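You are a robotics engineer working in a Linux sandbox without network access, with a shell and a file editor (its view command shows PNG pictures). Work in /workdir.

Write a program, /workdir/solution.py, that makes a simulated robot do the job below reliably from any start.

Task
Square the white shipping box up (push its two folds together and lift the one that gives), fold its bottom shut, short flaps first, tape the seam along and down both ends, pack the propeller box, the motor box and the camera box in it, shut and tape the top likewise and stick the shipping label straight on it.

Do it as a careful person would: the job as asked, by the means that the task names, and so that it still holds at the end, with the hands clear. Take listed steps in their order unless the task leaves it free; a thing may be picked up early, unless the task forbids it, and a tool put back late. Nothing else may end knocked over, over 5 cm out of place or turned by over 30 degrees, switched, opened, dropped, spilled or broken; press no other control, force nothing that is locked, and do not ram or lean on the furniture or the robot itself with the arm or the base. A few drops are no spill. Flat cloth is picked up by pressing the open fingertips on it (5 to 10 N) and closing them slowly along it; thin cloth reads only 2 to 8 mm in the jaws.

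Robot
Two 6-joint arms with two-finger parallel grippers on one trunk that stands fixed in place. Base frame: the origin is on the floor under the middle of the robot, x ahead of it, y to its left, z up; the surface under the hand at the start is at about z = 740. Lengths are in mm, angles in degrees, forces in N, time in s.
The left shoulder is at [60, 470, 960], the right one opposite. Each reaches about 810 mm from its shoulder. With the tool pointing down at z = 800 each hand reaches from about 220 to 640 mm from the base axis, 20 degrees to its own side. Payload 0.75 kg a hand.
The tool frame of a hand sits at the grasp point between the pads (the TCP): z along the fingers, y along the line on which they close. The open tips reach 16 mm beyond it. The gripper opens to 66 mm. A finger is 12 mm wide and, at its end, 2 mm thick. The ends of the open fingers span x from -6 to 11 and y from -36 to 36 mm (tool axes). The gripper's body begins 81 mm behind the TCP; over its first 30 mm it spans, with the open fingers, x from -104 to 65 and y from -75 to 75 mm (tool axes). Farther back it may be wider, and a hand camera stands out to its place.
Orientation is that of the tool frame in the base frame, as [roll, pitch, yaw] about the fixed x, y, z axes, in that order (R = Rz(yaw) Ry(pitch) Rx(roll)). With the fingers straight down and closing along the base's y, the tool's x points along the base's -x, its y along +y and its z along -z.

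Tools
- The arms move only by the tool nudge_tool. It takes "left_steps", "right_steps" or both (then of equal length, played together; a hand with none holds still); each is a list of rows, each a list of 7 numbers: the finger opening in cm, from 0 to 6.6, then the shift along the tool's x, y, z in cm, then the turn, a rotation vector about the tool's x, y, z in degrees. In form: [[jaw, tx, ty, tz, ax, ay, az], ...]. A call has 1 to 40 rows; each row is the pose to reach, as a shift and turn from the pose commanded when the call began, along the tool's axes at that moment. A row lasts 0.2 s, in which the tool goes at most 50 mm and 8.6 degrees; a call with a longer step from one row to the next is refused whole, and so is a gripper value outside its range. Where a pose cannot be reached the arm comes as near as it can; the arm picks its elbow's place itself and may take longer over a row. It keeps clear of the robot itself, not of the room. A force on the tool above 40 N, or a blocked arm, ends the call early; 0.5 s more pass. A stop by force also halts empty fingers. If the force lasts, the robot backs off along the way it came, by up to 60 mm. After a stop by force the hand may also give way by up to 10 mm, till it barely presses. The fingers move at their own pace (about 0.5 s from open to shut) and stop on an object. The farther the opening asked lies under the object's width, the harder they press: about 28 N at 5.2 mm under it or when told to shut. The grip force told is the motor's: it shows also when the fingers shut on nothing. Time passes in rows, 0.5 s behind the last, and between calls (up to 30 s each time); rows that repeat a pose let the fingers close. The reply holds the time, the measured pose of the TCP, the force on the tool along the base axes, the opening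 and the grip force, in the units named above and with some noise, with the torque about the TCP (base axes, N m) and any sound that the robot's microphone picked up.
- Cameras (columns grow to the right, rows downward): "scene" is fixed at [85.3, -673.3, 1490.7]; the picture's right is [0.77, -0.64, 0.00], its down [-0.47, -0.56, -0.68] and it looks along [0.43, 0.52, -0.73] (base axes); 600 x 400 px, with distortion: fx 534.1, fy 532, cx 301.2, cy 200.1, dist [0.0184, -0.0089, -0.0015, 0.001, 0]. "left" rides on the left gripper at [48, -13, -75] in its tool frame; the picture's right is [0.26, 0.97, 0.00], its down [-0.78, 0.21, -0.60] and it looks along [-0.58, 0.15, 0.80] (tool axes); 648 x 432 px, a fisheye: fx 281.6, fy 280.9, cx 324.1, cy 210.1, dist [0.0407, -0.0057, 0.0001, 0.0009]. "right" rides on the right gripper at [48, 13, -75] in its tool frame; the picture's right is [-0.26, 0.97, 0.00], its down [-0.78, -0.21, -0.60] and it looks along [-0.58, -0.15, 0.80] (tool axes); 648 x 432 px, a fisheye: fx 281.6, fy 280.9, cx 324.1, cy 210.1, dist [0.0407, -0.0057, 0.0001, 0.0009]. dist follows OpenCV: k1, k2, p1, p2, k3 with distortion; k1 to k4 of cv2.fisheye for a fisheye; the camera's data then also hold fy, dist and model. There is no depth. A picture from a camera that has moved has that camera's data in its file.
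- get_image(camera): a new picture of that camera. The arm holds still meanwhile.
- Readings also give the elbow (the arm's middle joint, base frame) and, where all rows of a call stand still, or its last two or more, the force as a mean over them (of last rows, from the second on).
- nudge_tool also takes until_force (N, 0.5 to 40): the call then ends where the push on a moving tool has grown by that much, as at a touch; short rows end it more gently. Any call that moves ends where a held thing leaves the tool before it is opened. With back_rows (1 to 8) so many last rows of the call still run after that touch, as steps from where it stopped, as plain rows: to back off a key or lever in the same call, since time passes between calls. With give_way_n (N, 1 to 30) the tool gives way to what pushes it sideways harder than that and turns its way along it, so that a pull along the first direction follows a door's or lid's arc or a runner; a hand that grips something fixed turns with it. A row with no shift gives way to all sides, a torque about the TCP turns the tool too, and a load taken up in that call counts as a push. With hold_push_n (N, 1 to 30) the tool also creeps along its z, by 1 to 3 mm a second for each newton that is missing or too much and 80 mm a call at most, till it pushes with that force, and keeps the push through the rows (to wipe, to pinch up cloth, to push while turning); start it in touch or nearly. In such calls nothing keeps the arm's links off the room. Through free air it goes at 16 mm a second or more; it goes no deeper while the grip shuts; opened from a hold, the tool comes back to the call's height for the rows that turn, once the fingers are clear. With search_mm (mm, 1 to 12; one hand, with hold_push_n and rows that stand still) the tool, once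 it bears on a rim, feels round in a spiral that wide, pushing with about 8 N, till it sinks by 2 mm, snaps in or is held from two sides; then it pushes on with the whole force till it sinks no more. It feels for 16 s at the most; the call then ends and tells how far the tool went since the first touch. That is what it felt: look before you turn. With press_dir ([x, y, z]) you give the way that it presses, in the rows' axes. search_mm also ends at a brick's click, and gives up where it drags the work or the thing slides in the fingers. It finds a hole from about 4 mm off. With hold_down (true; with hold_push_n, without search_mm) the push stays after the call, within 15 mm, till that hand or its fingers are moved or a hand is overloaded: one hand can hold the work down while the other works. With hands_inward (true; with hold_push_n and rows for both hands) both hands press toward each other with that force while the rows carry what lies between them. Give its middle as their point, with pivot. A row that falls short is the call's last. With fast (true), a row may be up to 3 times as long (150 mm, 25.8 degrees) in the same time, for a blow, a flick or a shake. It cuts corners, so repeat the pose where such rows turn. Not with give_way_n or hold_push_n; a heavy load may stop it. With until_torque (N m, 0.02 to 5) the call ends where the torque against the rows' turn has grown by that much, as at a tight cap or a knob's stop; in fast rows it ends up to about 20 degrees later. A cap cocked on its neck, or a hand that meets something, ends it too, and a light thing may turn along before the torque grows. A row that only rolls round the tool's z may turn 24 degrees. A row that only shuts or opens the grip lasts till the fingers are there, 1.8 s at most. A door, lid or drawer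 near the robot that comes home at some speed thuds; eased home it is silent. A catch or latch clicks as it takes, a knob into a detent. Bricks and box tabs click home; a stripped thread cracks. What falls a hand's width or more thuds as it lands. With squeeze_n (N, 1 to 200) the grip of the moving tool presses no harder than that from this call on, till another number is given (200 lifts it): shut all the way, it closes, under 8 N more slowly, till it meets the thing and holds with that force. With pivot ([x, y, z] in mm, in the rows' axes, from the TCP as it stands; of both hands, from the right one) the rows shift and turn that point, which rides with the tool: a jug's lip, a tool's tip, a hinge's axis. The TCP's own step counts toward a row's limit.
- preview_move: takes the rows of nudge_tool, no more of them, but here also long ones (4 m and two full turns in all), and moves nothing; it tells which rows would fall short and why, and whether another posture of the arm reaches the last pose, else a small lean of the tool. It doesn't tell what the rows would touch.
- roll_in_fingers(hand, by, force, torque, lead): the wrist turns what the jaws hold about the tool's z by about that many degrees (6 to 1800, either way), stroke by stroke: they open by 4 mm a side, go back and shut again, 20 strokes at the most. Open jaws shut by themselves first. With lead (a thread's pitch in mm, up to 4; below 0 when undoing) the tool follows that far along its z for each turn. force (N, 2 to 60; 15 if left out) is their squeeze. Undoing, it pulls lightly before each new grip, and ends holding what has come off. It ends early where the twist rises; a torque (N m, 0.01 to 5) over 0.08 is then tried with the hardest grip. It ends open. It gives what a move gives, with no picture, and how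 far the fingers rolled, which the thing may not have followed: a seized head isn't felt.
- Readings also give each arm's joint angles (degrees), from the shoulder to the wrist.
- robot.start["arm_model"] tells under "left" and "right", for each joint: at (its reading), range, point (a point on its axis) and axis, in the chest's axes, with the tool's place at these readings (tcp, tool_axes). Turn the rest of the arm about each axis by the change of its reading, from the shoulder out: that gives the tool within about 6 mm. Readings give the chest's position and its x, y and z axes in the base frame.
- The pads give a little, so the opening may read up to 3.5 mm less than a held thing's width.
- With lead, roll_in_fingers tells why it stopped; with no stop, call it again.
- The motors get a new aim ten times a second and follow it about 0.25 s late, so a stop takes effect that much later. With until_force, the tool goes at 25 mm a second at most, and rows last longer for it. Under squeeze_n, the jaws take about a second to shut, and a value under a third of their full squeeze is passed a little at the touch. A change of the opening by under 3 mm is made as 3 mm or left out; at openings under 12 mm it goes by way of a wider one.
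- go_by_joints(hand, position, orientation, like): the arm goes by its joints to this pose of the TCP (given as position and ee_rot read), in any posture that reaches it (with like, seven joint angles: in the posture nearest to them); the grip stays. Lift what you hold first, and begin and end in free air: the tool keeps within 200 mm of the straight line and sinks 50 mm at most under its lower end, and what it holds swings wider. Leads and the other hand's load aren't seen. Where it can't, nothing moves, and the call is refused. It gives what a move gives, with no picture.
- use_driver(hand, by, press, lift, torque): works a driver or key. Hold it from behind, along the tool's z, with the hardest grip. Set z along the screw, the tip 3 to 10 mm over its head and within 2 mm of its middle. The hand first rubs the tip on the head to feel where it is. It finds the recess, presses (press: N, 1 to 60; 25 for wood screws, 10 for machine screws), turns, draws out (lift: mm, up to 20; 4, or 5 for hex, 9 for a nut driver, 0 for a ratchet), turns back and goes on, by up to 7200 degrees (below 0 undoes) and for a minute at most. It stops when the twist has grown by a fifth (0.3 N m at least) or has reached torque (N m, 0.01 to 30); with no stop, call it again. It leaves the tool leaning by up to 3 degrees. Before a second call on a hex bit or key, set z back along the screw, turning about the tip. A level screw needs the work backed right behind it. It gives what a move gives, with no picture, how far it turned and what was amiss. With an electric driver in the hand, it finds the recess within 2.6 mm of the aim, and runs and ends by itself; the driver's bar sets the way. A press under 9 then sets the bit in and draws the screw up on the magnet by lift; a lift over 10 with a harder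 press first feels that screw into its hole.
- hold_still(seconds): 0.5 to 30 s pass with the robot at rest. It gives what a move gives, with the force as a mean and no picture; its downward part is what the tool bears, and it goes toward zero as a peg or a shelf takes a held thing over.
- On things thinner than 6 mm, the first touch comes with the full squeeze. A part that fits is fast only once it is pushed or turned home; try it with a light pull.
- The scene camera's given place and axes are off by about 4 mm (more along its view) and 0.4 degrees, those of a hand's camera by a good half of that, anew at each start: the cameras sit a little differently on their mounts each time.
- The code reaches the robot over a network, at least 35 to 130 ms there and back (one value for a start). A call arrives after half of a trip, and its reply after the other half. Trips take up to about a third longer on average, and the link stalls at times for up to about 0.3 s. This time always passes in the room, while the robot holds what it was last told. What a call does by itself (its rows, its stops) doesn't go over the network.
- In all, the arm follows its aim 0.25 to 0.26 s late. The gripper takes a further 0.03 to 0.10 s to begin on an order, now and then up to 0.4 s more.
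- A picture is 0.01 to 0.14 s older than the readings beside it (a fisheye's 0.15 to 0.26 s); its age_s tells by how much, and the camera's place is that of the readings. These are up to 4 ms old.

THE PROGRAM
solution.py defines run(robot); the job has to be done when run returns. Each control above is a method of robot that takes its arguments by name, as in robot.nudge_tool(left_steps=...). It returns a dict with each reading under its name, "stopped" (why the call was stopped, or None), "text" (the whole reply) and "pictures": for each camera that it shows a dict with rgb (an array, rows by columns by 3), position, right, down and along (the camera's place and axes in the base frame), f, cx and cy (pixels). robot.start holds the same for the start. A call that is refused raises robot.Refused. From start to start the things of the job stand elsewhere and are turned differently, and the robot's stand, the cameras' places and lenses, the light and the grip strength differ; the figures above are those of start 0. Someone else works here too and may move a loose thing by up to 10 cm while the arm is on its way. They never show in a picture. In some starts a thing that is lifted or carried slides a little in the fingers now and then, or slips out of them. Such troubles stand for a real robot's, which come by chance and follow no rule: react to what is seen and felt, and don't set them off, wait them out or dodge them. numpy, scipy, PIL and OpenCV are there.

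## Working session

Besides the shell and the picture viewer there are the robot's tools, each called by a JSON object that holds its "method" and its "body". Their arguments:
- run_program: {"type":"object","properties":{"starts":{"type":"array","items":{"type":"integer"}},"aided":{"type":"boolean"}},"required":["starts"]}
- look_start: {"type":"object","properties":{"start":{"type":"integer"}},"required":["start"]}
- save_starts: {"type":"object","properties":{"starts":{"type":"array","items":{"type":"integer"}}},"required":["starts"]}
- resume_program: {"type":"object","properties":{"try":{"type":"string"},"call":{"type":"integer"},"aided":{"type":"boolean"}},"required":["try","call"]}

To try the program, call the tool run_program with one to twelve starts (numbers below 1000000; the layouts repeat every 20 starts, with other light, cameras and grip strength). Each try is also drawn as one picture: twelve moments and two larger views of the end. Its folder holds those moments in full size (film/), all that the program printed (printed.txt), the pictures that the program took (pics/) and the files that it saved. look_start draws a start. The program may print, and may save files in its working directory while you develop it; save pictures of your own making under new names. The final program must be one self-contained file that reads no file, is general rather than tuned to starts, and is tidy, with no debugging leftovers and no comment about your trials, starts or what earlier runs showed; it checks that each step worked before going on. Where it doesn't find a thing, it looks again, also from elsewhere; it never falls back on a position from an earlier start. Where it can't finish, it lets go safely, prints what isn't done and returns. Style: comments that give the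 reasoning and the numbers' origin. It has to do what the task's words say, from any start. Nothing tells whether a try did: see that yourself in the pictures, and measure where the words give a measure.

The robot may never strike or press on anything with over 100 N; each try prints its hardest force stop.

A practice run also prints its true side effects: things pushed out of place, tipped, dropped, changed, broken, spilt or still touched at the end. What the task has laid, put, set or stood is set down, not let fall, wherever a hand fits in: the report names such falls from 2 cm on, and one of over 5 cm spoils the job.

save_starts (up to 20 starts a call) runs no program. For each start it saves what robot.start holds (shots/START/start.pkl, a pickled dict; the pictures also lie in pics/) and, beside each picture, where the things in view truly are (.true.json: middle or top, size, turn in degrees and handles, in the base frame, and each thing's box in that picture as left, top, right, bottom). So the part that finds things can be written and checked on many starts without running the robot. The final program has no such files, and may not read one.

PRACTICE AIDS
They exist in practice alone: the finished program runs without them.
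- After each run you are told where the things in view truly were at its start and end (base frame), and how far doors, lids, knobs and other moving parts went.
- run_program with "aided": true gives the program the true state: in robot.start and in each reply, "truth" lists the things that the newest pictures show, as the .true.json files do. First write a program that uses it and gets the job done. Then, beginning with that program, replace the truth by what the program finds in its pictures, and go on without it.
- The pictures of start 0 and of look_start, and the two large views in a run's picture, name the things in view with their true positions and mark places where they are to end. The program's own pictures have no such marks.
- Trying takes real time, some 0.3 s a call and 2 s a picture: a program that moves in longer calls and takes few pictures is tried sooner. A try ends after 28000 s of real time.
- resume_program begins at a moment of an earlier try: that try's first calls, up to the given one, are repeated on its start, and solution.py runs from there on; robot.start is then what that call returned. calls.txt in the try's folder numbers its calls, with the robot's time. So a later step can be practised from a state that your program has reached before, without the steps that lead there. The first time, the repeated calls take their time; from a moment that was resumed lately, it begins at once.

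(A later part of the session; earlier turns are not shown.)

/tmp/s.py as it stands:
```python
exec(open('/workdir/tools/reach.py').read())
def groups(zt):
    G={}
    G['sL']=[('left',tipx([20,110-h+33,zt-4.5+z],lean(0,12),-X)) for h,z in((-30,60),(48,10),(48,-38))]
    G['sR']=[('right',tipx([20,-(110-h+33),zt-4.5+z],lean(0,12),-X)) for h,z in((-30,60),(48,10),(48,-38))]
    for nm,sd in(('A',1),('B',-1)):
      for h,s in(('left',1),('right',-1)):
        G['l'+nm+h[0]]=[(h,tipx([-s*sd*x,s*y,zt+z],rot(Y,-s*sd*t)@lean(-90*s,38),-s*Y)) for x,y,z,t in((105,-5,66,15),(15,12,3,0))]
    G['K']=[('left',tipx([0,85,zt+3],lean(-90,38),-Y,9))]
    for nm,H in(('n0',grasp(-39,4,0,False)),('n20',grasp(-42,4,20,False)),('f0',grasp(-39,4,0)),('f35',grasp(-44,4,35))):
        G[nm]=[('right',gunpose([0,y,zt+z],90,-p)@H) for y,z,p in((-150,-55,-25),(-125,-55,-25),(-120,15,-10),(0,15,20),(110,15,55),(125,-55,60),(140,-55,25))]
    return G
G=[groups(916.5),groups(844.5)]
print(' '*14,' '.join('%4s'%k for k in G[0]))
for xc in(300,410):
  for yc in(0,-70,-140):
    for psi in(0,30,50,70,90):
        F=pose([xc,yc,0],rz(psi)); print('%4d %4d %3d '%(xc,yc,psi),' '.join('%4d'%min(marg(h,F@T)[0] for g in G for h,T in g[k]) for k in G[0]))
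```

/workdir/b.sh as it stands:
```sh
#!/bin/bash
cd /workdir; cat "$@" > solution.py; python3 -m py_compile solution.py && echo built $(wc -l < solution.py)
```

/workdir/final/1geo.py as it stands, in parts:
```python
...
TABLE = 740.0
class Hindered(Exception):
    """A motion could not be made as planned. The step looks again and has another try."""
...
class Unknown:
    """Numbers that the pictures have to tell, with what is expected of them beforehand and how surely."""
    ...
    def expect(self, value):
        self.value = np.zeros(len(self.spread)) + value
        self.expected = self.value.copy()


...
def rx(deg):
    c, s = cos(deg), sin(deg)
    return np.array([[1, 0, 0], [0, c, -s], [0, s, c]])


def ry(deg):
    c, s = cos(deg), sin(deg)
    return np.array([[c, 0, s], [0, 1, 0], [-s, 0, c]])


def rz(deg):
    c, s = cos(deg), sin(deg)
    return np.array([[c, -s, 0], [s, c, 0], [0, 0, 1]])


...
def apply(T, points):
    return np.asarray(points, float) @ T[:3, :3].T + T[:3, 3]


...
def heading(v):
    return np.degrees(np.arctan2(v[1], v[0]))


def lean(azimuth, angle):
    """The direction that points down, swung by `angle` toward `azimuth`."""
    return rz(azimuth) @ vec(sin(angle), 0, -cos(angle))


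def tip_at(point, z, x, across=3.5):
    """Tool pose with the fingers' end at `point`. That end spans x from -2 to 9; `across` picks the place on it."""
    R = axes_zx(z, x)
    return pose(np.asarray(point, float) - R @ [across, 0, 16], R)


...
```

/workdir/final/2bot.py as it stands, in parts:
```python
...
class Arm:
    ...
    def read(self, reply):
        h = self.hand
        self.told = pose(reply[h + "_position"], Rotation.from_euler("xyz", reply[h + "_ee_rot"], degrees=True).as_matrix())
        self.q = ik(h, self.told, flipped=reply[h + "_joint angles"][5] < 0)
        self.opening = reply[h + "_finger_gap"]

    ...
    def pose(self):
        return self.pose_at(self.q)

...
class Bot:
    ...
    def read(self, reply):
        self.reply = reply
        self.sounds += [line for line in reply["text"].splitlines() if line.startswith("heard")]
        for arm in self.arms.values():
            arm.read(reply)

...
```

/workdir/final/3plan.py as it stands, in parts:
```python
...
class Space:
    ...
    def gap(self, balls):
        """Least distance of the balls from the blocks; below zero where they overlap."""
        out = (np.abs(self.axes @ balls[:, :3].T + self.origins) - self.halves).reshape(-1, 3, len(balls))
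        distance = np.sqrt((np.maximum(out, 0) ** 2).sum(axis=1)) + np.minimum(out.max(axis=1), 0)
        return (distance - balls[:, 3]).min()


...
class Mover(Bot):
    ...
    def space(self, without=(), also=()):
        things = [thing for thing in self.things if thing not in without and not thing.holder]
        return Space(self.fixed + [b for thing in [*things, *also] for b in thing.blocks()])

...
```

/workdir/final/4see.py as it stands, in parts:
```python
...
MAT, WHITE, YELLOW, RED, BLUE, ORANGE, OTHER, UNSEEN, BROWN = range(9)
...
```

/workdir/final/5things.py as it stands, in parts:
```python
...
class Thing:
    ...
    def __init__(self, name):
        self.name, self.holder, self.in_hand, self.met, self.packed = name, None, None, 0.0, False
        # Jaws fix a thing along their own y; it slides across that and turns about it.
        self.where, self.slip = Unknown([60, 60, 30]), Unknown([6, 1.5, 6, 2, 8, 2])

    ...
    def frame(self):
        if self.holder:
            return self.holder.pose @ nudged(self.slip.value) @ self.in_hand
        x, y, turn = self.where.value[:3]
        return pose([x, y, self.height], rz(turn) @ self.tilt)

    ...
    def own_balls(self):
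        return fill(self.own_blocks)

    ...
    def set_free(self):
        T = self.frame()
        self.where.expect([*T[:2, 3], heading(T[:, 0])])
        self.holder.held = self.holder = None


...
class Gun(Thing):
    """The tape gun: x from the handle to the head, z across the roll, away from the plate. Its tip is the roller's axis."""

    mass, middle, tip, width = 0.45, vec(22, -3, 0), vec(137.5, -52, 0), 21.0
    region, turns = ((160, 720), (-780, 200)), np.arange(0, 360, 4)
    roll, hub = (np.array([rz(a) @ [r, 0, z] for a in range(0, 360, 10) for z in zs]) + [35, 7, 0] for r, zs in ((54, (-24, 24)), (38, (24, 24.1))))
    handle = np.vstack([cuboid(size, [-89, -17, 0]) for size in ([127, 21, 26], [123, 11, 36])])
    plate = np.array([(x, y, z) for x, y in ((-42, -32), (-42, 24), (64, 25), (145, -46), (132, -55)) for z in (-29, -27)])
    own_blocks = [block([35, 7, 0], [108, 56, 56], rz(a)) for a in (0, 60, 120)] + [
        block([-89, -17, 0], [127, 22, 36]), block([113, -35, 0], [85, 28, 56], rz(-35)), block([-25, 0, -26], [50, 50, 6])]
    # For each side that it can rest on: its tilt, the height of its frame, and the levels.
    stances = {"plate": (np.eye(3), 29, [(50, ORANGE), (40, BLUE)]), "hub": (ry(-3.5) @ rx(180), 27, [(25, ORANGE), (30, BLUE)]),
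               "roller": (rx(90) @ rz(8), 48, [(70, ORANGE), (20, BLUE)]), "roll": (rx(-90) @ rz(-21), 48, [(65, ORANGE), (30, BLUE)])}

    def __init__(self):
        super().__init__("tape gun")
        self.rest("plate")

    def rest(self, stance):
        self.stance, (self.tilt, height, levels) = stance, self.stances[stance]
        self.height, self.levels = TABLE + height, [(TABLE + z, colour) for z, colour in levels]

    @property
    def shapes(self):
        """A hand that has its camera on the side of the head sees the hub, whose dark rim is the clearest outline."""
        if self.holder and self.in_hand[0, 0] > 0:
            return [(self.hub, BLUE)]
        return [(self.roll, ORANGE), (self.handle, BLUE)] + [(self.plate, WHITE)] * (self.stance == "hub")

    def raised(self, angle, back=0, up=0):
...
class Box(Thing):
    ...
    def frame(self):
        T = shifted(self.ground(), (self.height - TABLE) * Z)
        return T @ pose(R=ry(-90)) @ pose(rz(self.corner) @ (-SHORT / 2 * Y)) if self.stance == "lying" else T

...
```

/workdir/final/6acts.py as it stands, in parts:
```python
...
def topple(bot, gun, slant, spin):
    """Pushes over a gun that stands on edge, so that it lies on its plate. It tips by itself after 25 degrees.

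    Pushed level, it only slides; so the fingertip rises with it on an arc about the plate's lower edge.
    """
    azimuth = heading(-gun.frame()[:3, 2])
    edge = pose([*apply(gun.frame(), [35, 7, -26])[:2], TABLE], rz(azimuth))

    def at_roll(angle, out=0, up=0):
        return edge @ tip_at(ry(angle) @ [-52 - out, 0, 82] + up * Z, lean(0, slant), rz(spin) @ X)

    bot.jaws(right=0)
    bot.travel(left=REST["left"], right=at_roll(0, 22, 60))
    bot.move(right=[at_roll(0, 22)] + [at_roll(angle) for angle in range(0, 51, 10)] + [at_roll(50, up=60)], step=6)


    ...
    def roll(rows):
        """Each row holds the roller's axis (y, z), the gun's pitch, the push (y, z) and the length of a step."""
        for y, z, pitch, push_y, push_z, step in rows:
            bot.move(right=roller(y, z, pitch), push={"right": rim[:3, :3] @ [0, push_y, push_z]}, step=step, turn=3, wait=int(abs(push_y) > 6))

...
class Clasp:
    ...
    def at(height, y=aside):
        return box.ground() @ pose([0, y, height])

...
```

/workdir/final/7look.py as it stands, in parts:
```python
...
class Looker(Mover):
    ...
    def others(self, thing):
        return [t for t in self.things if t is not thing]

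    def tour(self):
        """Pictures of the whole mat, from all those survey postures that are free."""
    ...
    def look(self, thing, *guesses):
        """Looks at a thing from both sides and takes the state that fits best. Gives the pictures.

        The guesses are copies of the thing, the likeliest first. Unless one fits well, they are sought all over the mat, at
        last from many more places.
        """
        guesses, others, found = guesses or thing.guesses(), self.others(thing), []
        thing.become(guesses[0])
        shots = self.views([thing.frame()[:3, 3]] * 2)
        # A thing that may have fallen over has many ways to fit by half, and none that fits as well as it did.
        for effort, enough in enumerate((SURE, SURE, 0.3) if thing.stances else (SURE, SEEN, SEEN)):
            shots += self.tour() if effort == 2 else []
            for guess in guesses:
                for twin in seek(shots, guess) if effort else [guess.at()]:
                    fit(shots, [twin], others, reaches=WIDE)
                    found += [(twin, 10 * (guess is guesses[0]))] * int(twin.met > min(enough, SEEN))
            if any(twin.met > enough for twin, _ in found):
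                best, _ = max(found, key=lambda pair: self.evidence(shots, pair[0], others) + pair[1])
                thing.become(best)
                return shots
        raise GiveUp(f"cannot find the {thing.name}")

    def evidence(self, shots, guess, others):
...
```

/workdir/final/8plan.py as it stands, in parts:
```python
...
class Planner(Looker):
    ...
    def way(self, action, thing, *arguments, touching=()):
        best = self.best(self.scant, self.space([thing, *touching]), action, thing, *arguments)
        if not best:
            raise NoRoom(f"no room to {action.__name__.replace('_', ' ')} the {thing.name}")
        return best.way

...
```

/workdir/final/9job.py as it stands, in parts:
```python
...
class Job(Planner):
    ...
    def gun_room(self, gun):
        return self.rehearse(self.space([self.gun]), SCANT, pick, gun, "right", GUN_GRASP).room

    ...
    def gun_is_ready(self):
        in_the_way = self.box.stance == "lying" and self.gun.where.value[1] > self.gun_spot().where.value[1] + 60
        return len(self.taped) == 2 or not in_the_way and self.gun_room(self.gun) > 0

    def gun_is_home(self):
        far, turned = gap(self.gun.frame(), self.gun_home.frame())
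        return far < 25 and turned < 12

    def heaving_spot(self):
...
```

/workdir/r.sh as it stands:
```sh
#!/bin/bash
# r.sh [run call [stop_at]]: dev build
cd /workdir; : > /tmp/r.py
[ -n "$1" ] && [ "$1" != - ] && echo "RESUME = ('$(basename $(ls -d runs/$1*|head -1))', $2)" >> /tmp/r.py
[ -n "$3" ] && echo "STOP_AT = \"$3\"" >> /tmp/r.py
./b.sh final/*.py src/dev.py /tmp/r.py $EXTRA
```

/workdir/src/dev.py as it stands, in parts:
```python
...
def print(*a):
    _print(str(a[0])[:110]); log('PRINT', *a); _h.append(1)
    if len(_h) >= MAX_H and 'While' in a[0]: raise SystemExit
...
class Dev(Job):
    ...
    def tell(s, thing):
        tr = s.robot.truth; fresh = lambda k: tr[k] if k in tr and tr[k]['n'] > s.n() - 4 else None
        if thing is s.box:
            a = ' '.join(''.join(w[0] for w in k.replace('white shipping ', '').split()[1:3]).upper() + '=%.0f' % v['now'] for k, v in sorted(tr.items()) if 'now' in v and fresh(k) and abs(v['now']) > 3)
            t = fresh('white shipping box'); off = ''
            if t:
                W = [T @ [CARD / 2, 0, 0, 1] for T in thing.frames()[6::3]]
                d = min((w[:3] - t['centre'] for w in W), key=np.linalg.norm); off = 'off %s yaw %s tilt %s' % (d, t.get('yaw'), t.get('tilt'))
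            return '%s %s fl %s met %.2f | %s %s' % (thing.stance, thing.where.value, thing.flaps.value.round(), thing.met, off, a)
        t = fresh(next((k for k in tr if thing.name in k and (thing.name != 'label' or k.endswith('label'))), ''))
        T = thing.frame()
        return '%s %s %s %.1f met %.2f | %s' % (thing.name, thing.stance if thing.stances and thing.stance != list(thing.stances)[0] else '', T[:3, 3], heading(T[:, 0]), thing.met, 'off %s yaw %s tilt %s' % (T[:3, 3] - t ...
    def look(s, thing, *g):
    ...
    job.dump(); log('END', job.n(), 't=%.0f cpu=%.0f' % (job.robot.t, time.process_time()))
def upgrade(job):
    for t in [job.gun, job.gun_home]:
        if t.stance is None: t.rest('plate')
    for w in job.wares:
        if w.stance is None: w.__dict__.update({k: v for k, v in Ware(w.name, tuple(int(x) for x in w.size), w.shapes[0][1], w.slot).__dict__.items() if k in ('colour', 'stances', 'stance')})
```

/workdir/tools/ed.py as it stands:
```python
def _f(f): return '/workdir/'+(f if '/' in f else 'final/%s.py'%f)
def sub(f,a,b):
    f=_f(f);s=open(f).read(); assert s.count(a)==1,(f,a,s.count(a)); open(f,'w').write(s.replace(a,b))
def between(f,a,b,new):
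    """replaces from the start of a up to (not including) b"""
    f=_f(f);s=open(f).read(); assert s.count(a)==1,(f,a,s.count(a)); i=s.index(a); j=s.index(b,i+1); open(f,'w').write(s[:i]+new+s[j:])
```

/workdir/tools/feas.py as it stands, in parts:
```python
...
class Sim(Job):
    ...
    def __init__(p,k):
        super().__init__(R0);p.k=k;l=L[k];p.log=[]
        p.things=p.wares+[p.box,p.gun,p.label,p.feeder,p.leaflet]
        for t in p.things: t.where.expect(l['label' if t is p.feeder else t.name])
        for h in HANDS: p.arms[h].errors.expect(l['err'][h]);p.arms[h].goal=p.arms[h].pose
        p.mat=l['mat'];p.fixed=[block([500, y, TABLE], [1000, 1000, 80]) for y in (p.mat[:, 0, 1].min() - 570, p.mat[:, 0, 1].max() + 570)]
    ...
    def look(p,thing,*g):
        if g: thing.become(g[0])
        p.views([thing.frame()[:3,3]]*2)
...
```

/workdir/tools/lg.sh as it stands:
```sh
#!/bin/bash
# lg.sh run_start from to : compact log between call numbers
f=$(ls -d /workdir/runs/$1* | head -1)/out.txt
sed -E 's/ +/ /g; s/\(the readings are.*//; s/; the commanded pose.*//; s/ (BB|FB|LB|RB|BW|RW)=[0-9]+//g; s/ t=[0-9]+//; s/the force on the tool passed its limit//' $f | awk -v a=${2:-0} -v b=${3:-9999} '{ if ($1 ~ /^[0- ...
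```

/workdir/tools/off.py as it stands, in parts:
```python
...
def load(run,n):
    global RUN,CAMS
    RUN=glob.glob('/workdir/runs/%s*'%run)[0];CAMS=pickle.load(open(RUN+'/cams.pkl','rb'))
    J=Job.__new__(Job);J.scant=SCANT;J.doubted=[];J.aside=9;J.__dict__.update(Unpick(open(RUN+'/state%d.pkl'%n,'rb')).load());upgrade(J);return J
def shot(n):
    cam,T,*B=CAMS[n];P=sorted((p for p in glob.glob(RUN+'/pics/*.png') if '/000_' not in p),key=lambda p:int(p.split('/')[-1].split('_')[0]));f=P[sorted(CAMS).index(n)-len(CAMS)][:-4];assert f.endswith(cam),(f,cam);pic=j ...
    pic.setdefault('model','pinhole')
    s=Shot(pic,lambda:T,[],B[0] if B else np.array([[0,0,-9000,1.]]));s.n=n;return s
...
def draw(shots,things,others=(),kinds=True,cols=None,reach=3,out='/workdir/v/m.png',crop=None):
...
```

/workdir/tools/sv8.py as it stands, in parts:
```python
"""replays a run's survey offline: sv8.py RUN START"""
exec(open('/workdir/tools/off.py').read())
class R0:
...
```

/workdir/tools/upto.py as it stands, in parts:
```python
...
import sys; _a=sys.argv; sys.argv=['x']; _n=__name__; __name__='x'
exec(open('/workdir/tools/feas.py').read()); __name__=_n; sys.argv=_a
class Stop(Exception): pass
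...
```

View /workdir/v/m.png

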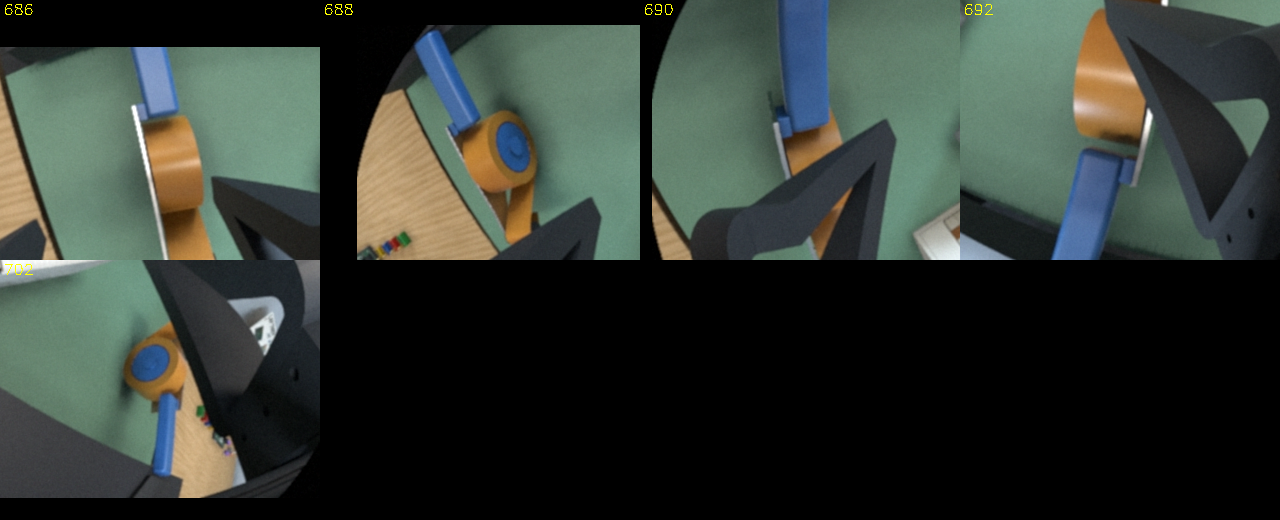

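```bash
cd /workdir && for r in 163_start103 163_start104; do echo == $r; W=150 tools/lg.sh $r | grep -v "share\| tape #" | grep -B2 -A4 "PRINT While" | cut -c1-150; done; grep -h "look tape gun\|look.* box " runs/1[0-6]*/out.txt | grep -v "tilt 0$" | cut -c1-150 | head -20
```

```text
== 163_start103
 105 pick camera room 12 ()
 call 116 STOP stopped in row 8 (left hand): the held thing left the tool
PRINT While trying to open the flat box: the camera box has left the fingers.
 125 look lying [ 303.8 -135.2 3.9 3.1] fl [0. 0. 0. 0.] met 0.76 | off [-1.2 4.8 -0.2] yaw -87.0 tilt 0
 130 look camera box [249. 276.9 757. ] -76.8 met 0.85 | off [-8. 5.9 0. ] yaw 103.0 tilt 0
STEP 130 open the flat box cpu=20
 130 slide shippi room 25 ((45, 40, -30, 0), (0, 0, 1)) [ 368.1 -179.2 11.9 3.1]
--
 514 stow shippi room 29 ()
 call 516 STOP stopped in row 5 (left hand): the held thing left the tool
PRINT While trying to pack the motor box: the motor box has left the fingers.
 525 look on bottom [333.4 -17.2 21.7 92.6] fl [ 1. 1. -32. -33.] met 0.75 | off [-3.6 5.2 0.2] yaw 111.0 tilt 90 BT=-32 FT=-33 LW=87
 530 look motor box [494.2 284.8 760. ] 70.4 met 0.84 | off [-7.8 9.8 0. ] yaw -110.0 tilt 0
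STEP 530 pack the motor box cpu=86
 530 pick motor room 79 ()
--
STEP 746 stick the label on cpu=120
 746 peel label room 23 ()
PRINT While trying to stick the label on: the label seems to have been moved.
 757 look on bottom [ 367. -103.9 45.9 91.9] fl [90. 90. 90. 90.] met 0.78 | off [-2.6 6.4 0.2] yaw 135.0 tilt 90 BT=90 FT=90 LT=90 LW=88 RT=90
 762 look label [482.1 44.3 815. ] -23.9 met 0.72 | off [-4.9 8.3 0. ] yaw -115.0 tilt 0
STEP 762 stick the label on cpu=120
 762 peel label room 23 ()
== 163_start104
 51 pick tape g room 57 ()
 call 63 STOP stopped in row 8 (right hand): the held thing left the tool
PRINT While trying to lay the tape gun ready: the tape gun has left the fingers.
 72 look lying [ 433.5 -218.7 10.5 2.9] fl [0. 0. 0. 0.] met 0.79 | off [-2.5 2.3 -0.2] yaw -79.0 tilt 0
 77 look tape gun [ 546.1 -559.9 769. ] -1.8 met 0.79 | off [-0.9 4.1 0. ] yaw -3.0 tilt 0
STEP 77 lay the tape gun ready cpu=10
 77 pick tape g room 65 ()
 call 92 STOP stopped in row 7 (right hand): the held thing left the tool
PRINT While trying to lay the tape gun ready: the tape gun has left the fingers.
 101 look lying [ 433.6 -219. 10.5 2.8] fl [0. 0. 0. 0.] met 0.79 | off [-2.4 2. -0.2] yaw -79.0 tilt 0
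 106 look tape gun [ 538.3 -567.9 769. ] 1.6 met 0.76 | off [-1.7 3.1 0. ] yaw 0.0 tilt 0
STEP 106 lay the tape gun ready cpu=11
 106 pick tape g room 68 ()
--
 4 left q2 [440. -55. 767.] [-50. 67. 37. -17. 60. 48.]
 call 161 STOP stopped in row 7 (left hand): the held thing left the tool
PRINT While trying to open the flat box: the propeller box has left the fingers.
 170 look lying [ 433.6 -218.8 10.5 2.8] fl [0. 0. 0. 0.] met 0.78 | off [-2.4 2.2 -0.2] yaw -79.0 tilt 0
 175 look propeller box [450. -10.4 755. ] -88.9 met 0.81 | off [-3. 1.6 0. ] yaw -89.0 tilt 0
STEP 175 open the flat box cpu=18
 175 pick motor room 27 ()
   793 look tape gun [ 396.3 -546.9  769. ] 33.0 met -1.00 | off [ 5.3 -1.9  2. ] yaw 48.0 tilt 176
   352 look tape gun hub [ 431.3 -781.2  767. ] 66.4 met 0.46 | 
   397 look tape gun hub [ 433.1 -781.   767. ] 67.6 met 0.44 | 
   442 look tape gun hub [ 433.3 -781.2  767. ] 67.6 met 0.44 | 
   487 look tape gun hub [ 433.2 -781.2  767. ] 67.6 met 0.44 | 
   532 look tape gun hub [ 431.4 -780.6  767. ] 66.6 met 0.53 | 
   577 look tape gun hub [ 432.9 -781.8  767. ] 67.6 met 0.46 | 
   622 look tape gun hub [ 432.7 -781.8  767. ] 67.6 met 0.46 | 
   667 look tape gun hub [ 432.6 -778.5  767. ] 66.7 met 0.49 | 
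   712 look tape gun hub [ 433.1 -781.4  767. ] 67.6 met 0.44 | 
   757 look tape gun hub [ 432.3 -779.   767. ] 66.5 met 0.55 | 
   802 look tape gun hub [ 432.2 -780.1  767. ] 66.5 met 0.52 | 
   847 look tape gun hub [ 433.  -781.9  767. ] 67.6 met 0.43 | 
   899 look tape gun hub [ 432.9 -782.   767. ] 67.6 met 0.43 | 
   302 look tape gun hub [ 421.  -530.8  767. ] 30.3 met 0.65 | off [2.  2.2 0. ] yaw 32.0 tilt 176
   312 look tape gun hub [ 421.  -530.7  767. ] 30.3 met 0.73 | off [2.  2.3 0. ] yaw 32.0 tilt 176
   322 look tape gun hub [ 420.8 -530.6  767. ] 30.4 met 0.71 | off [1.8 2.4 0. ] yaw 32.0 tilt 176
   332 look tape gun hub [ 420.8 -530.7  767. ] 30.4 met 0.71 | off [1.8 2.3 0. ] yaw 32.0 tilt 176
   342 look tape gun hub [ 420.8 -530.9  767. ] 30.5 met 0.69 | off [1.8 2.1 0. ] yaw 32.0 tilt 176
   352 look tape gun hub [ 420.9 -530.7  767. ] 30.3 met 0.71 | off [1.9 2.3 0. ] yaw 32.0 tilt 176
```

```bash
cd /workdir && sed -n '/^class Unknown/,/^# ----/p' final/1geo.py; sed -n '/^def twists/,/^def adjust/p' final/4see.py; grep -n "gun.stance\|gun.rest\|\.stances\|stance=\"plate\"" final/*.py | cut -c1-170; grep -l "look tape gun hub" runs/*/out.txt; grep -l "look tape gun roll" runs/*/out.txt
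```

```text
class Unknown:
    """Numbers that the pictures have to tell, with what is expected of them beforehand and how surely."""

    def __init__(self, spread, value=0.0):
        self.spread = np.array(spread, float)
        self.expect(value)

    def expect(self, value):
        self.value = np.zeros(len(self.spread)) + value
        self.expected = self.value.copy()


# ---------------------------------------------------------------------------------------------------------------
def twists(owner, columns, size):
    """How the owner's frames shift and turn (about the origin) with each of the free unknowns."""
    back = np.array([inv(T) for T in owner.frames()])
    out = np.zeros((len(back), 6, size))
    for unknown in owner.unknowns:
        for k, column in enumerate(columns.get(unknown, ())):
            unknown.value[k] += 1e-3
            D = (np.array(owner.frames()) @ back - np.eye(4)) / 1e-3
            unknown.value[k] -= 1e-3
            out[:, :, column] = np.column_stack([D[:, :3, 3], D[:, 2, 1], D[:, 0, 2], D[:, 1, 0]])
    return out


def adjust(matches, free, scatter):
final/5things.py:65:        return [self.at()] + [self.at(stance=stance) for stance in self.stances if stance != self.stance]
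final/5things.py:96:        self.stances = [sides for sides in dict.fromkeys([size, (a, c, b), (b, c, a)]) if sides[2] < 2 * sides[0]]
final/5things.py:125:        self.stance, (self.tilt, height, levels) = stance, self.stances[stance]
final/7look.py:129:        for effort, enough in enumerate((SURE, SURE, 0.3) if thing.stances else (SURE, SEEN, SEEN)):
final/9job.py:51:            there = self.gun.at(x, y, turn, stance="plate")
final/9job.py:69:            there = gun.at(x, y, turn, stance="plate")
final/9job.py:76:        if gun.stance in ("roller", "roll"):
final/9job.py:78:            gun.rest("plate")
final/9job.py:79:        elif gun.stance == "plate" and self.best(self.scant, self.space([gun]), pick, gun, "right", PLAIN_GUN_GRASP):
runs/108_start44/out.txt
runs/109_start44/out.txt
runs/111_start44/out.txt
runs/110_start44/out.txt
runs/145_start44/out.txt
```

```bash
cd /workdir && python3 - <<'E'
exec(open('/workdir/tools/ed.py').read())
sub('5things','''        return [self.at()] + [self.at(stance=stance) for stance in self.stances if stance != self.stance]

    def become(self, twin):
        self.where.expect(twin.where.value)
        self.rest(twin.stance)
        self.met = twin.met
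''','''        twins = (self.at(stance=stance) for stance in self.stances)
        return [self.at()] + [twin for twin in twins if max(gap(twin.frame(), self.frame())) > 1]

    def leanings(self):
        """Copies that stand for the ways in which it may lean on something after a fall."""
        return []

    def become(self, twin):
        self.rest(twin.stance)
        self.where.expect(twin.where.value)
        self.met = twin.met
''')
sub('5things','''        self.where.expect([*T[:2, 3], heading(T[:, 0])])
''','''        self.where.expect([*T[:2, 3], heading(T[:, 0]), *self.where.value[3:]])
        self.rest(self.stance)
''')
sub('5things','''        self.name, self.holder, self.in_hand, self.met, self.packed = name, None, None, 0.0, False
''','''        self.name, self.holder, self.in_hand, self.met, self.packed, self.lost = name, None, None, 0.0, False, False
''')
sub('5things','''    """The tape gun: x from the handle to the head, z across the roll, away from the plate. Its tip is the roller's axis."""
''','''    """The tape gun: x from the handle to the head, z across the roll, away from the plate. Its tip is the roller's axis.

    `where` also holds its height over the table, its pitch and its roll.
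    """
''')
sub('5things','''    # For each side that it can rest on: its tilt, the height of its frame, and the levels.
    stances = {"plate": (np.eye(3), 29, [(50, ORANGE), (40, BLUE)]), "hub": (ry(-3.5) @ rx(180), 27, [(25, ORANGE), (30, BLUE)]),
               "roller": (rx(90) @ rz(8), 48, [(70, ORANGE), (20, BLUE)]), "roll": (rx(-90) @ rz(-21), 48, [(65, ORANGE), (30, BLUE)])}

    def __init__(self):
        super().__init__("tape gun")
        self.rest("plate")

    def rest(self, stance):
        self.stance, (self.tilt, height, levels) = stance, self.stances[stance]
        self.height, self.levels = TABLE + height, [(TABLE + z, colour) for z, colour in levels]
''','''    # For each side that it can rest on: height, pitch and roll, and how far above their middles roll and handle show best.
    stances = {"plate": (29, 0, 0, 21, 11), "hub": (27, -3.5, 180, -4, 8), "roller": (48, -8, 90, 10, 1), "roll": (48, -21, -90, 11, -2)}

    def __init__(self):
        super().__init__("tape gun")
        self.where = Unknown([60, 60, 30, 0.01, 0.01, 0.01])
        self.rest("plate")

    @property
    def height(self):
        return TABLE + self.where.value[3]

    @property
    def tilt(self):
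        return ry(self.where.value[4]) @ rx(self.where.value[5])

    @property
    def levels(self):
        return zip(apply(self.frame(), [[35, 7, 0], [-89, -17, 0]])[:, 2] + self.stances[self.stance][3:], (ORANGE, BLUE))

    def rest(self, stance):
        self.stance = stance
        self.where.expect([*self.where.value[:3], *self.stances[stance][:3]])

    def rests_on(self, stance):
        return max(gap(self.frame(), self.at(stance=stance).frame())) < 7

    def leanings(self):
        """Handle or head may be propped up while the other end is on the table. A fit is free to change the guessed tilt."""
        for stance, angle in itertools.product(self.stances, (-30, -15, 15, 30)):
            twin = self.at(stance=stance)
            flat, propped = ((apply(pose(R=ry(a) @ twin.tilt), self.own_balls[:, :3])[:, 2] - self.own_balls[:, 3]).min() for a in (0, angle))
            twin.where = Unknown([60, 60, 30, 15, 15, 15], twin.where.value + [0, 0, 0, flat - propped, angle, 0])
            yield twin

    def become(self, twin):
        super().become(twin)
        if self.rests_on(self.stance):
            self.rest(self.stance)
''')
sub('7look','''        guesses, others, found = guesses or thing.guesses(), self.others(thing), []
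        thing.become(guesses[0])
''','''        guesses, others, found = guesses or thing.guesses(), self.others(thing), []
        thing.become(guesses[0])
        thing.lost = True
''')
sub('7look','''            shots += self.tour() if effort == 2 else []
''','''            if effort == 2:
                shots, guesses = shots + self.tour(), [*guesses, *thing.leanings()]
''')
sub('7look','''                thing.become(best)
                return shots
''','''                thing.become(best)
                thing.lost = False
                return shots
''')
sub('8plan','''        best = self.best(self.scant, self.space([thing, *touching]), action, thing, *arguments)
        if not best:
''','''        if thing.lost:
            raise Hindered(f"it is not known where the {thing.name} is")
        best = self.best(self.scant, self.space([thing, *touching]), action, thing, *arguments)
        if not best:
''')
sub('9job','''        return len(self.taped) == 2 or not in_the_way and self.gun_room(self.gun) > 0
''','''        return len(self.taped) == 2 or not in_the_way and self.gun.rests_on("plate") and self.gun_room(self.gun) > 0
''')
sub('9job','''        return far < 25 and turned < 12
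''','''        return far < 25 and turned < 12 and not self.gun.lost
''')
sub('6acts','''    edge = pose([*apply(gun.frame(), [35, 7, -26])[:2], TABLE], rz(azimuth))

    def at_roll(angle, out=0, up=0):
        return edge @ tip_at(ry(angle) @ [-52 - out, 0, 82] + up * Z, lean(0, slant), rz(spin) @ X)
''','''    x, y, z = apply(gun.frame(), [35, 7, -26])
    edge = pose([x, y, TABLE], rz(azimuth))

    def at_roll(angle, out=0, up=0):
        return edge @ tip_at(ry(angle) @ [-52 - out, 0, z - TABLE + 25] + up * Z, lean(0, slant), rz(spin) @ X)
''')
up='''def upgrade(job):
    for t in [job.gun, job.gun_home]:
        if len(t.where.value) == 3:
            t.where = Unknown([60, 60, 30, .01, .01, .01], [*t.where.value, 0, 0, 0]); [t.__dict__.pop(k, 0) for k in ('tilt', 'height', 'levels')]; t.rest(t.stance or 'plate')
    for t in [*job.things, *job.wares, job.label, job.gun_home]: t.__dict__.setdefault('lost', False)
'''
for f in ('src/dev.py','tools/off.py'):
    s=open(f).read(); a=s.index('def upgrade(job):'); b=s.index('    for w in job.wares:',a); open(f,'w').write(s[:a]+up+s[b:])
s=open('tools/feas.py').read().replace("t.where.expect(l['label' if t is p.feeder else t.name])","v=l['label' if t is p.feeder else t.name];t.where.expect([*v,*t.where.value[len(v):]])"); open('tools/feas.py','w').write(s)
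s=open('src/dev.py').read().replace("thing.stance if thing.stances and thing.stance != list(thing.stances)[0] else ''","(str(thing.stance) + str(thing.where.value[3:])) if thing.stances and (thing.stance != list(thing.stances)[0] or thing is s.gun and not thing.rests_on('plate')) else ''"); open('src/dev.py','w').write(s)
E
cat > /tmp/lk.py <<'E'
exec(open('/workdir/tools/off.py').read())
import time
def test(run,state,a,b,c):
    J=load(run,state)
    first=[shot(n) for n in sorted(CAMS) if a<=n<=b]; rest=[shot(n) for n in sorted(CAMS) if b<n<=c]
    J.views=lambda *x:list(first); used=[]
    J.tour=lambda:(used.append(1),rest)[1]
    J.gun.rest('plate'); t=time.time()
    try: J.look(J.gun); print(run,len(first),len(rest),J.gun.stance,J.gun.where.value,'%.2f'%J.gun.met,'tour' if used else '','%.0fs'%(time.time()-t))
    except GiveUp as e: print(run,e)
    return J,first+rest
if __name__=='__main__':
    J,S=test('163_start105',714,657,662,704)
    draw([s for s in S if s.n in (686,688,702,704)],[J.gun],kinds=False,cols=4,crop=300)
    test('145_start44',431,419,421,421)
E
rm -f v/m.png; python3 /tmp/lk.py; grep -n "look tape gun" runs/1{08,09,10,11}_start44/out.txt | cut -c1-140 | head -20
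```

```text
163_start105 3 21 roll [ 325.7 -459.3  358.5   64.6    9.   -89.3] 0.67 tour 44s
145_start44 3 0 roll [ 372.1 -707.7  348.1   48.   -21.   -90. ] 0.62  0s
runs/108_start44/out.txt:14:   352 look tape gun hub [ 431.3 -781.2  767. ] 66.4 met 0.46 | 
runs/108_start44/out.txt:22:   397 look tape gun hub [ 433.1 -781.   767. ] 67.6 met 0.44 | 
runs/108_start44/out.txt:30:   442 look tape gun hub [ 433.3 -781.2  767. ] 67.6 met 0.44 | 
runs/108_start44/out.txt:38:   487 look tape gun hub [ 433.2 -781.2  767. ] 67.6 met 0.44 | 
runs/108_start44/out.txt:46:   532 look tape gun hub [ 431.4 -780.6  767. ] 66.6 met 0.53 | 
runs/108_start44/out.txt:54:   577 look tape gun hub [ 432.9 -781.8  767. ] 67.6 met 0.46 | 
runs/108_start44/out.txt:62:   622 look tape gun hub [ 432.7 -781.8  767. ] 67.6 met 0.46 | 
runs/108_start44/out.txt:70:   667 look tape gun hub [ 432.6 -778.5  767. ] 66.7 met 0.49 | 
runs/108_start44/out.txt:78:   712 look tape gun hub [ 433.1 -781.4  767. ] 67.6 met 0.44 | 
runs/108_start44/out.txt:86:   757 look tape gun hub [ 432.3 -779.   767. ] 66.5 met 0.55 | 
runs/108_start44/out.txt:94:   802 look tape gun hub [ 432.2 -780.1  767. ] 66.5 met 0.52 | 
runs/108_start44/out.txt:102:   847 look tape gun hub [ 433.  -781.9  767. ] 67.6 met 0.43 | 
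runs/108_start44/out.txt:110:   899 look tape gun hub [ 432.9 -782.   767. ] 67.6 met 0.43 | 
runs/109_start44/out.txt:6:   302 look tape gun hub [ 421.  -530.8  767. ] 30.3 met 0.65 | off [2.  2.2 0. ] yaw 32.0 tilt 176
runs/109_start44/out.txt:14:   312 look tape gun hub [ 421.  -530.7  767. ] 30.3 met 0.73 | off [2.  2.3 0. ] yaw 32.0 tilt 176
runs/109_start44/out.txt:22:   322 look tape gun hub [ 420.8 -530.6  767. ] 30.4 met 0.71 | off [1.8 2.4 0. ] yaw 32.0 tilt 176
runs/109_start44/out.txt:30:   332 look tape gun hub [ 420.8 -530.7  767. ] 30.4 met 0.71 | off [1.8 2.3 0. ] yaw 32.0 tilt 176
runs/109_start44/out.txt:38:   342 look tape gun hub [ 420.8 -530.9  767. ] 30.5 met 0.69 | off [1.8 2.1 0. ] yaw 32.0 tilt 176
runs/109_start44/out.txt:46:   352 look tape gun hub [ 420.9 -530.7  767. ] 30.3 met 0.71 | off [1.9 2.3 0. ] yaw 32.0 tilt 176
runs/109_start44/out.txt:54:   362 look tape gun hub [ 420.8 -530.7  767. ] 30.4 met 0.70 | off [1.8 2.3 0. ] yaw 32.0 tilt 176
```

```bash
cd /workdir && EXTRA="" ./r.sh 163_start105 766
```

```text
built 2645
```

{"method": "resume_program", "body": {"try": "163_start105", "call": 766, "aided": true}}

```text
start 105: the program ran to its end; ended at 1980 s after 265 calls; force stops 0; side effects: none; picture: runs/164_start105/film.png
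truly, at the start (base frame, mm): white shipping box middle [354.0, -49.0, 742.0], turned -104.0 degrees; propeller box middle [298.0, 381.0, 755.0], turned 26.0 degrees; white shipping box inside top [311.0, -38.0, 818.0], turned -104.0 degrees; motor box middle [392.0, 268.0, 760.0], turned -111.0 degrees; camera box middle [293.0, 171.0, 757.0], turned -177.0 degrees; shipping label middle [509.0, 236.0, 815.0], turned -55.0 degrees; label feeder middle [530.0, 250.0, 777.0], turned -55.0 degrees; white shipping box left bottom flap middle [280.0, 6.0, 748.0], turned to 0.0 degrees (shut 90.0, open 0.0); white shipping box front bottom flap middle [268.0, -27.0, 742.0], turned to 0.0 degrees (shut 90.0, open 0.0); white shipping box left wall middle [363.0, -15.0, 748.0], turned to 2.0 degrees (shut 90.0, open 0.0); green clip-in battery middle [330.0, 597.0, 754.0], turned -90.0 degrees; white shipping box back bottom flap middle [231.0, -172.0, 751.0], turned to 0.0 degrees (shut 90.0, open 0.0); white shipping box left top flap middle [445.0, -36.0, 748.0], turned to 0.0 degrees (shut 90.0, open 0.0); white shipping box front top flap middle [440.0, -71.0, 742.0], turned to 0.0 degrees (shut 90.0, open 0.0); white shipping box back wall middle [317.0, -194.0, 751.0], turned to 178.0 degrees (shut 90.0, open 0.0); white shipping box back top flap middle [403.0, -216.0, 751.0], turned to 0.0 degrees (shut 90.0, open 0.0)
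truly, at the end (base frame, mm): white shipping box middle [333.0, -168.0, 792.0], turned 138.0 degrees; shipping label middle [405.0, -93.0, 845.0], turned -131.0 degrees; blue tape gun middle [384.0, -425.0, 769.0], turned -8.0 degrees; white shipping box front top flap middle [358.0, -140.0, 843.0], turned to 90.2 degrees (shut 90.0, open 0.0); white shipping box left top flap middle [435.0, -159.0, 839.0], turned to 90.2 degrees (shut 90.0, open 0.0); label feeder middle [530.0, 250.0, 777.0], turned -55.0 degrees
truly, parts that move: white shipping box left bottom flap turns from 90 (shut) to 0 (open) degrees: 0 at the start, -0.4 to 152.4 on the way, 89.7 at the end; white shipping box front bottom flap turns from 90 (shut) to 0 (open) degrees: 0 at the start, -1.5 to 90.5 on the way, 90 at the end; white shipping box left wall turns from 90 (shut) to 0 (open) degrees: 2 at the start, 2 to 130.9 on the way, 87.4 at the end; white shipping box back bottom flap turns from 90 (shut) to 0 (open) degrees: 0 at the start, -1.8 to 90.4 on the way, 90 at the end; white shipping box left top flap turns from 90 (shut) to 0 (open) degrees: 0 at the start, -0.3 to 153.8 on the way, 90.2 at the end; white shipping box front top flap turns from 90 (shut) to 0 (open) degrees: 0 at the start, -66 to 90.3 on the way, 90.2 at the end; white shipping box back wall turns from 90 (shut) to 0 (open) degrees: 178 at the start, 49.1 to 178 on the way, 92.6 at the end; white shipping box back top flap turns from 90 (shut) to 0 (open) degrees: 0 at the start, -61.5 to 90.3 on the way, 90.2 at the end
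While trying to put the tape gun back: the tape gun seems to have been moved.
While trying to put the tape gun back: the tape gun is not in the fingers.
The box is packed, taped and labelled.
```

```bash
cd /workdir && W=170 tools/lg.sh 164_start105
```

```text
STEP 766 put the tape gun back cpu=1
 766 pick tape g room 79 ()
PRINT While trying to put the tape gun back: the tape gun seems to have been moved.
 share (5, 2, 8) 54 0.56
 777 look on bottom [ 384.7 -103.5 48.6 92.5] fl [90. 90. 91. 92.] met 0.74 | off [3.4 4.9 0.2] yaw 138.0 tilt 90 BT=90 FT=90 LT=90 LW=87 RT=90
 827 look tape gun roll[ 65.2 9. -89.2] [ 326. -459.2 805.2] -1.3 met 0.66 | off [ 8. 5.8 -2.8] yaw -2.0 tilt 90
STEP 827 put the tape gun back cpu=54
 827 topple tape g room 70 (15, 0)
 882 look tape gun roll[ 65.3 8.9 -90.1] [ 318.3 -526.1 805.3] -26.2 met 0.64 | off [ 8.3 3.9 -2.7] yaw -27.0 tilt 90
STEP 882 put the tape gun back cpu=106
 882 topple tape g room 84 (15, 0)
 937 look tape gun plate[ 56.3 17.7 -16.5] [ 275.5 -590. 796.3] -60.7 met 0.65 | off [ 8.5 4. -0.7] yaw -63.0 tilt 25
STEP 937 put the tape gun back cpu=157
 937 pick tape g room 1 ()
 pick room 1
 1 right things [ 261. -571. 853.] 50 [ 309. -734. 792.]
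 30 right body read [ 245. -566. 817.] 29 [ 219. -581. 831.]
PRINT While trying to put the tape gun back: the tape gun is not in the fingers.
 share (5, 2, 8) 54 0.67
 954 look on bottom [ 384.3 -103.6 48.5 92.7] fl [90. 90. 91. 92.] met 0.67 | off [3.1 4.7 0.2] yaw 138.0 tilt 90 BT=90 FT=90 LT=90 LW=87 RT=90
 1004 look tape gun [ 271.7 -589.5 769. ] -66.6 met 0.65 | off [9.7 3.5 0. ] yaw -68.0 tilt 0
STEP 1004 put the tape gun back cpu=212
 1004 pick tape g room 1 ()
 pick room 1
 1 right body read [ 240. -560. 773.] 31 [ 206. -573. 823.]
 4 right things [ 240. -560. 813.] 48 [ 285. -707. 795.]
 1014 put tape g room 60 ()
 1015 hold tape gun plate[29. 0. 0.] [ 269.8 -590.5 840.3] -66.0 met 0.82 | off [ 7.8 2.5 -2.7] yaw -67.0 tilt 1 moved [ 0.2 0. -3.2] [ 0. -6.4 0. ]
 1029 look tape gun [ 391.6 -417.8 769. ] -5.8 met 0.82 | off [7.6 7.2 0. ] yaw -8.0 tilt 0
PRINT The box is packed, taped and labelled.
END 1031 cpu=214
```

```bash
cd /workdir && EXTRA="" ./r.sh && cp -r final final_bak21
```

```text
built 2644
```

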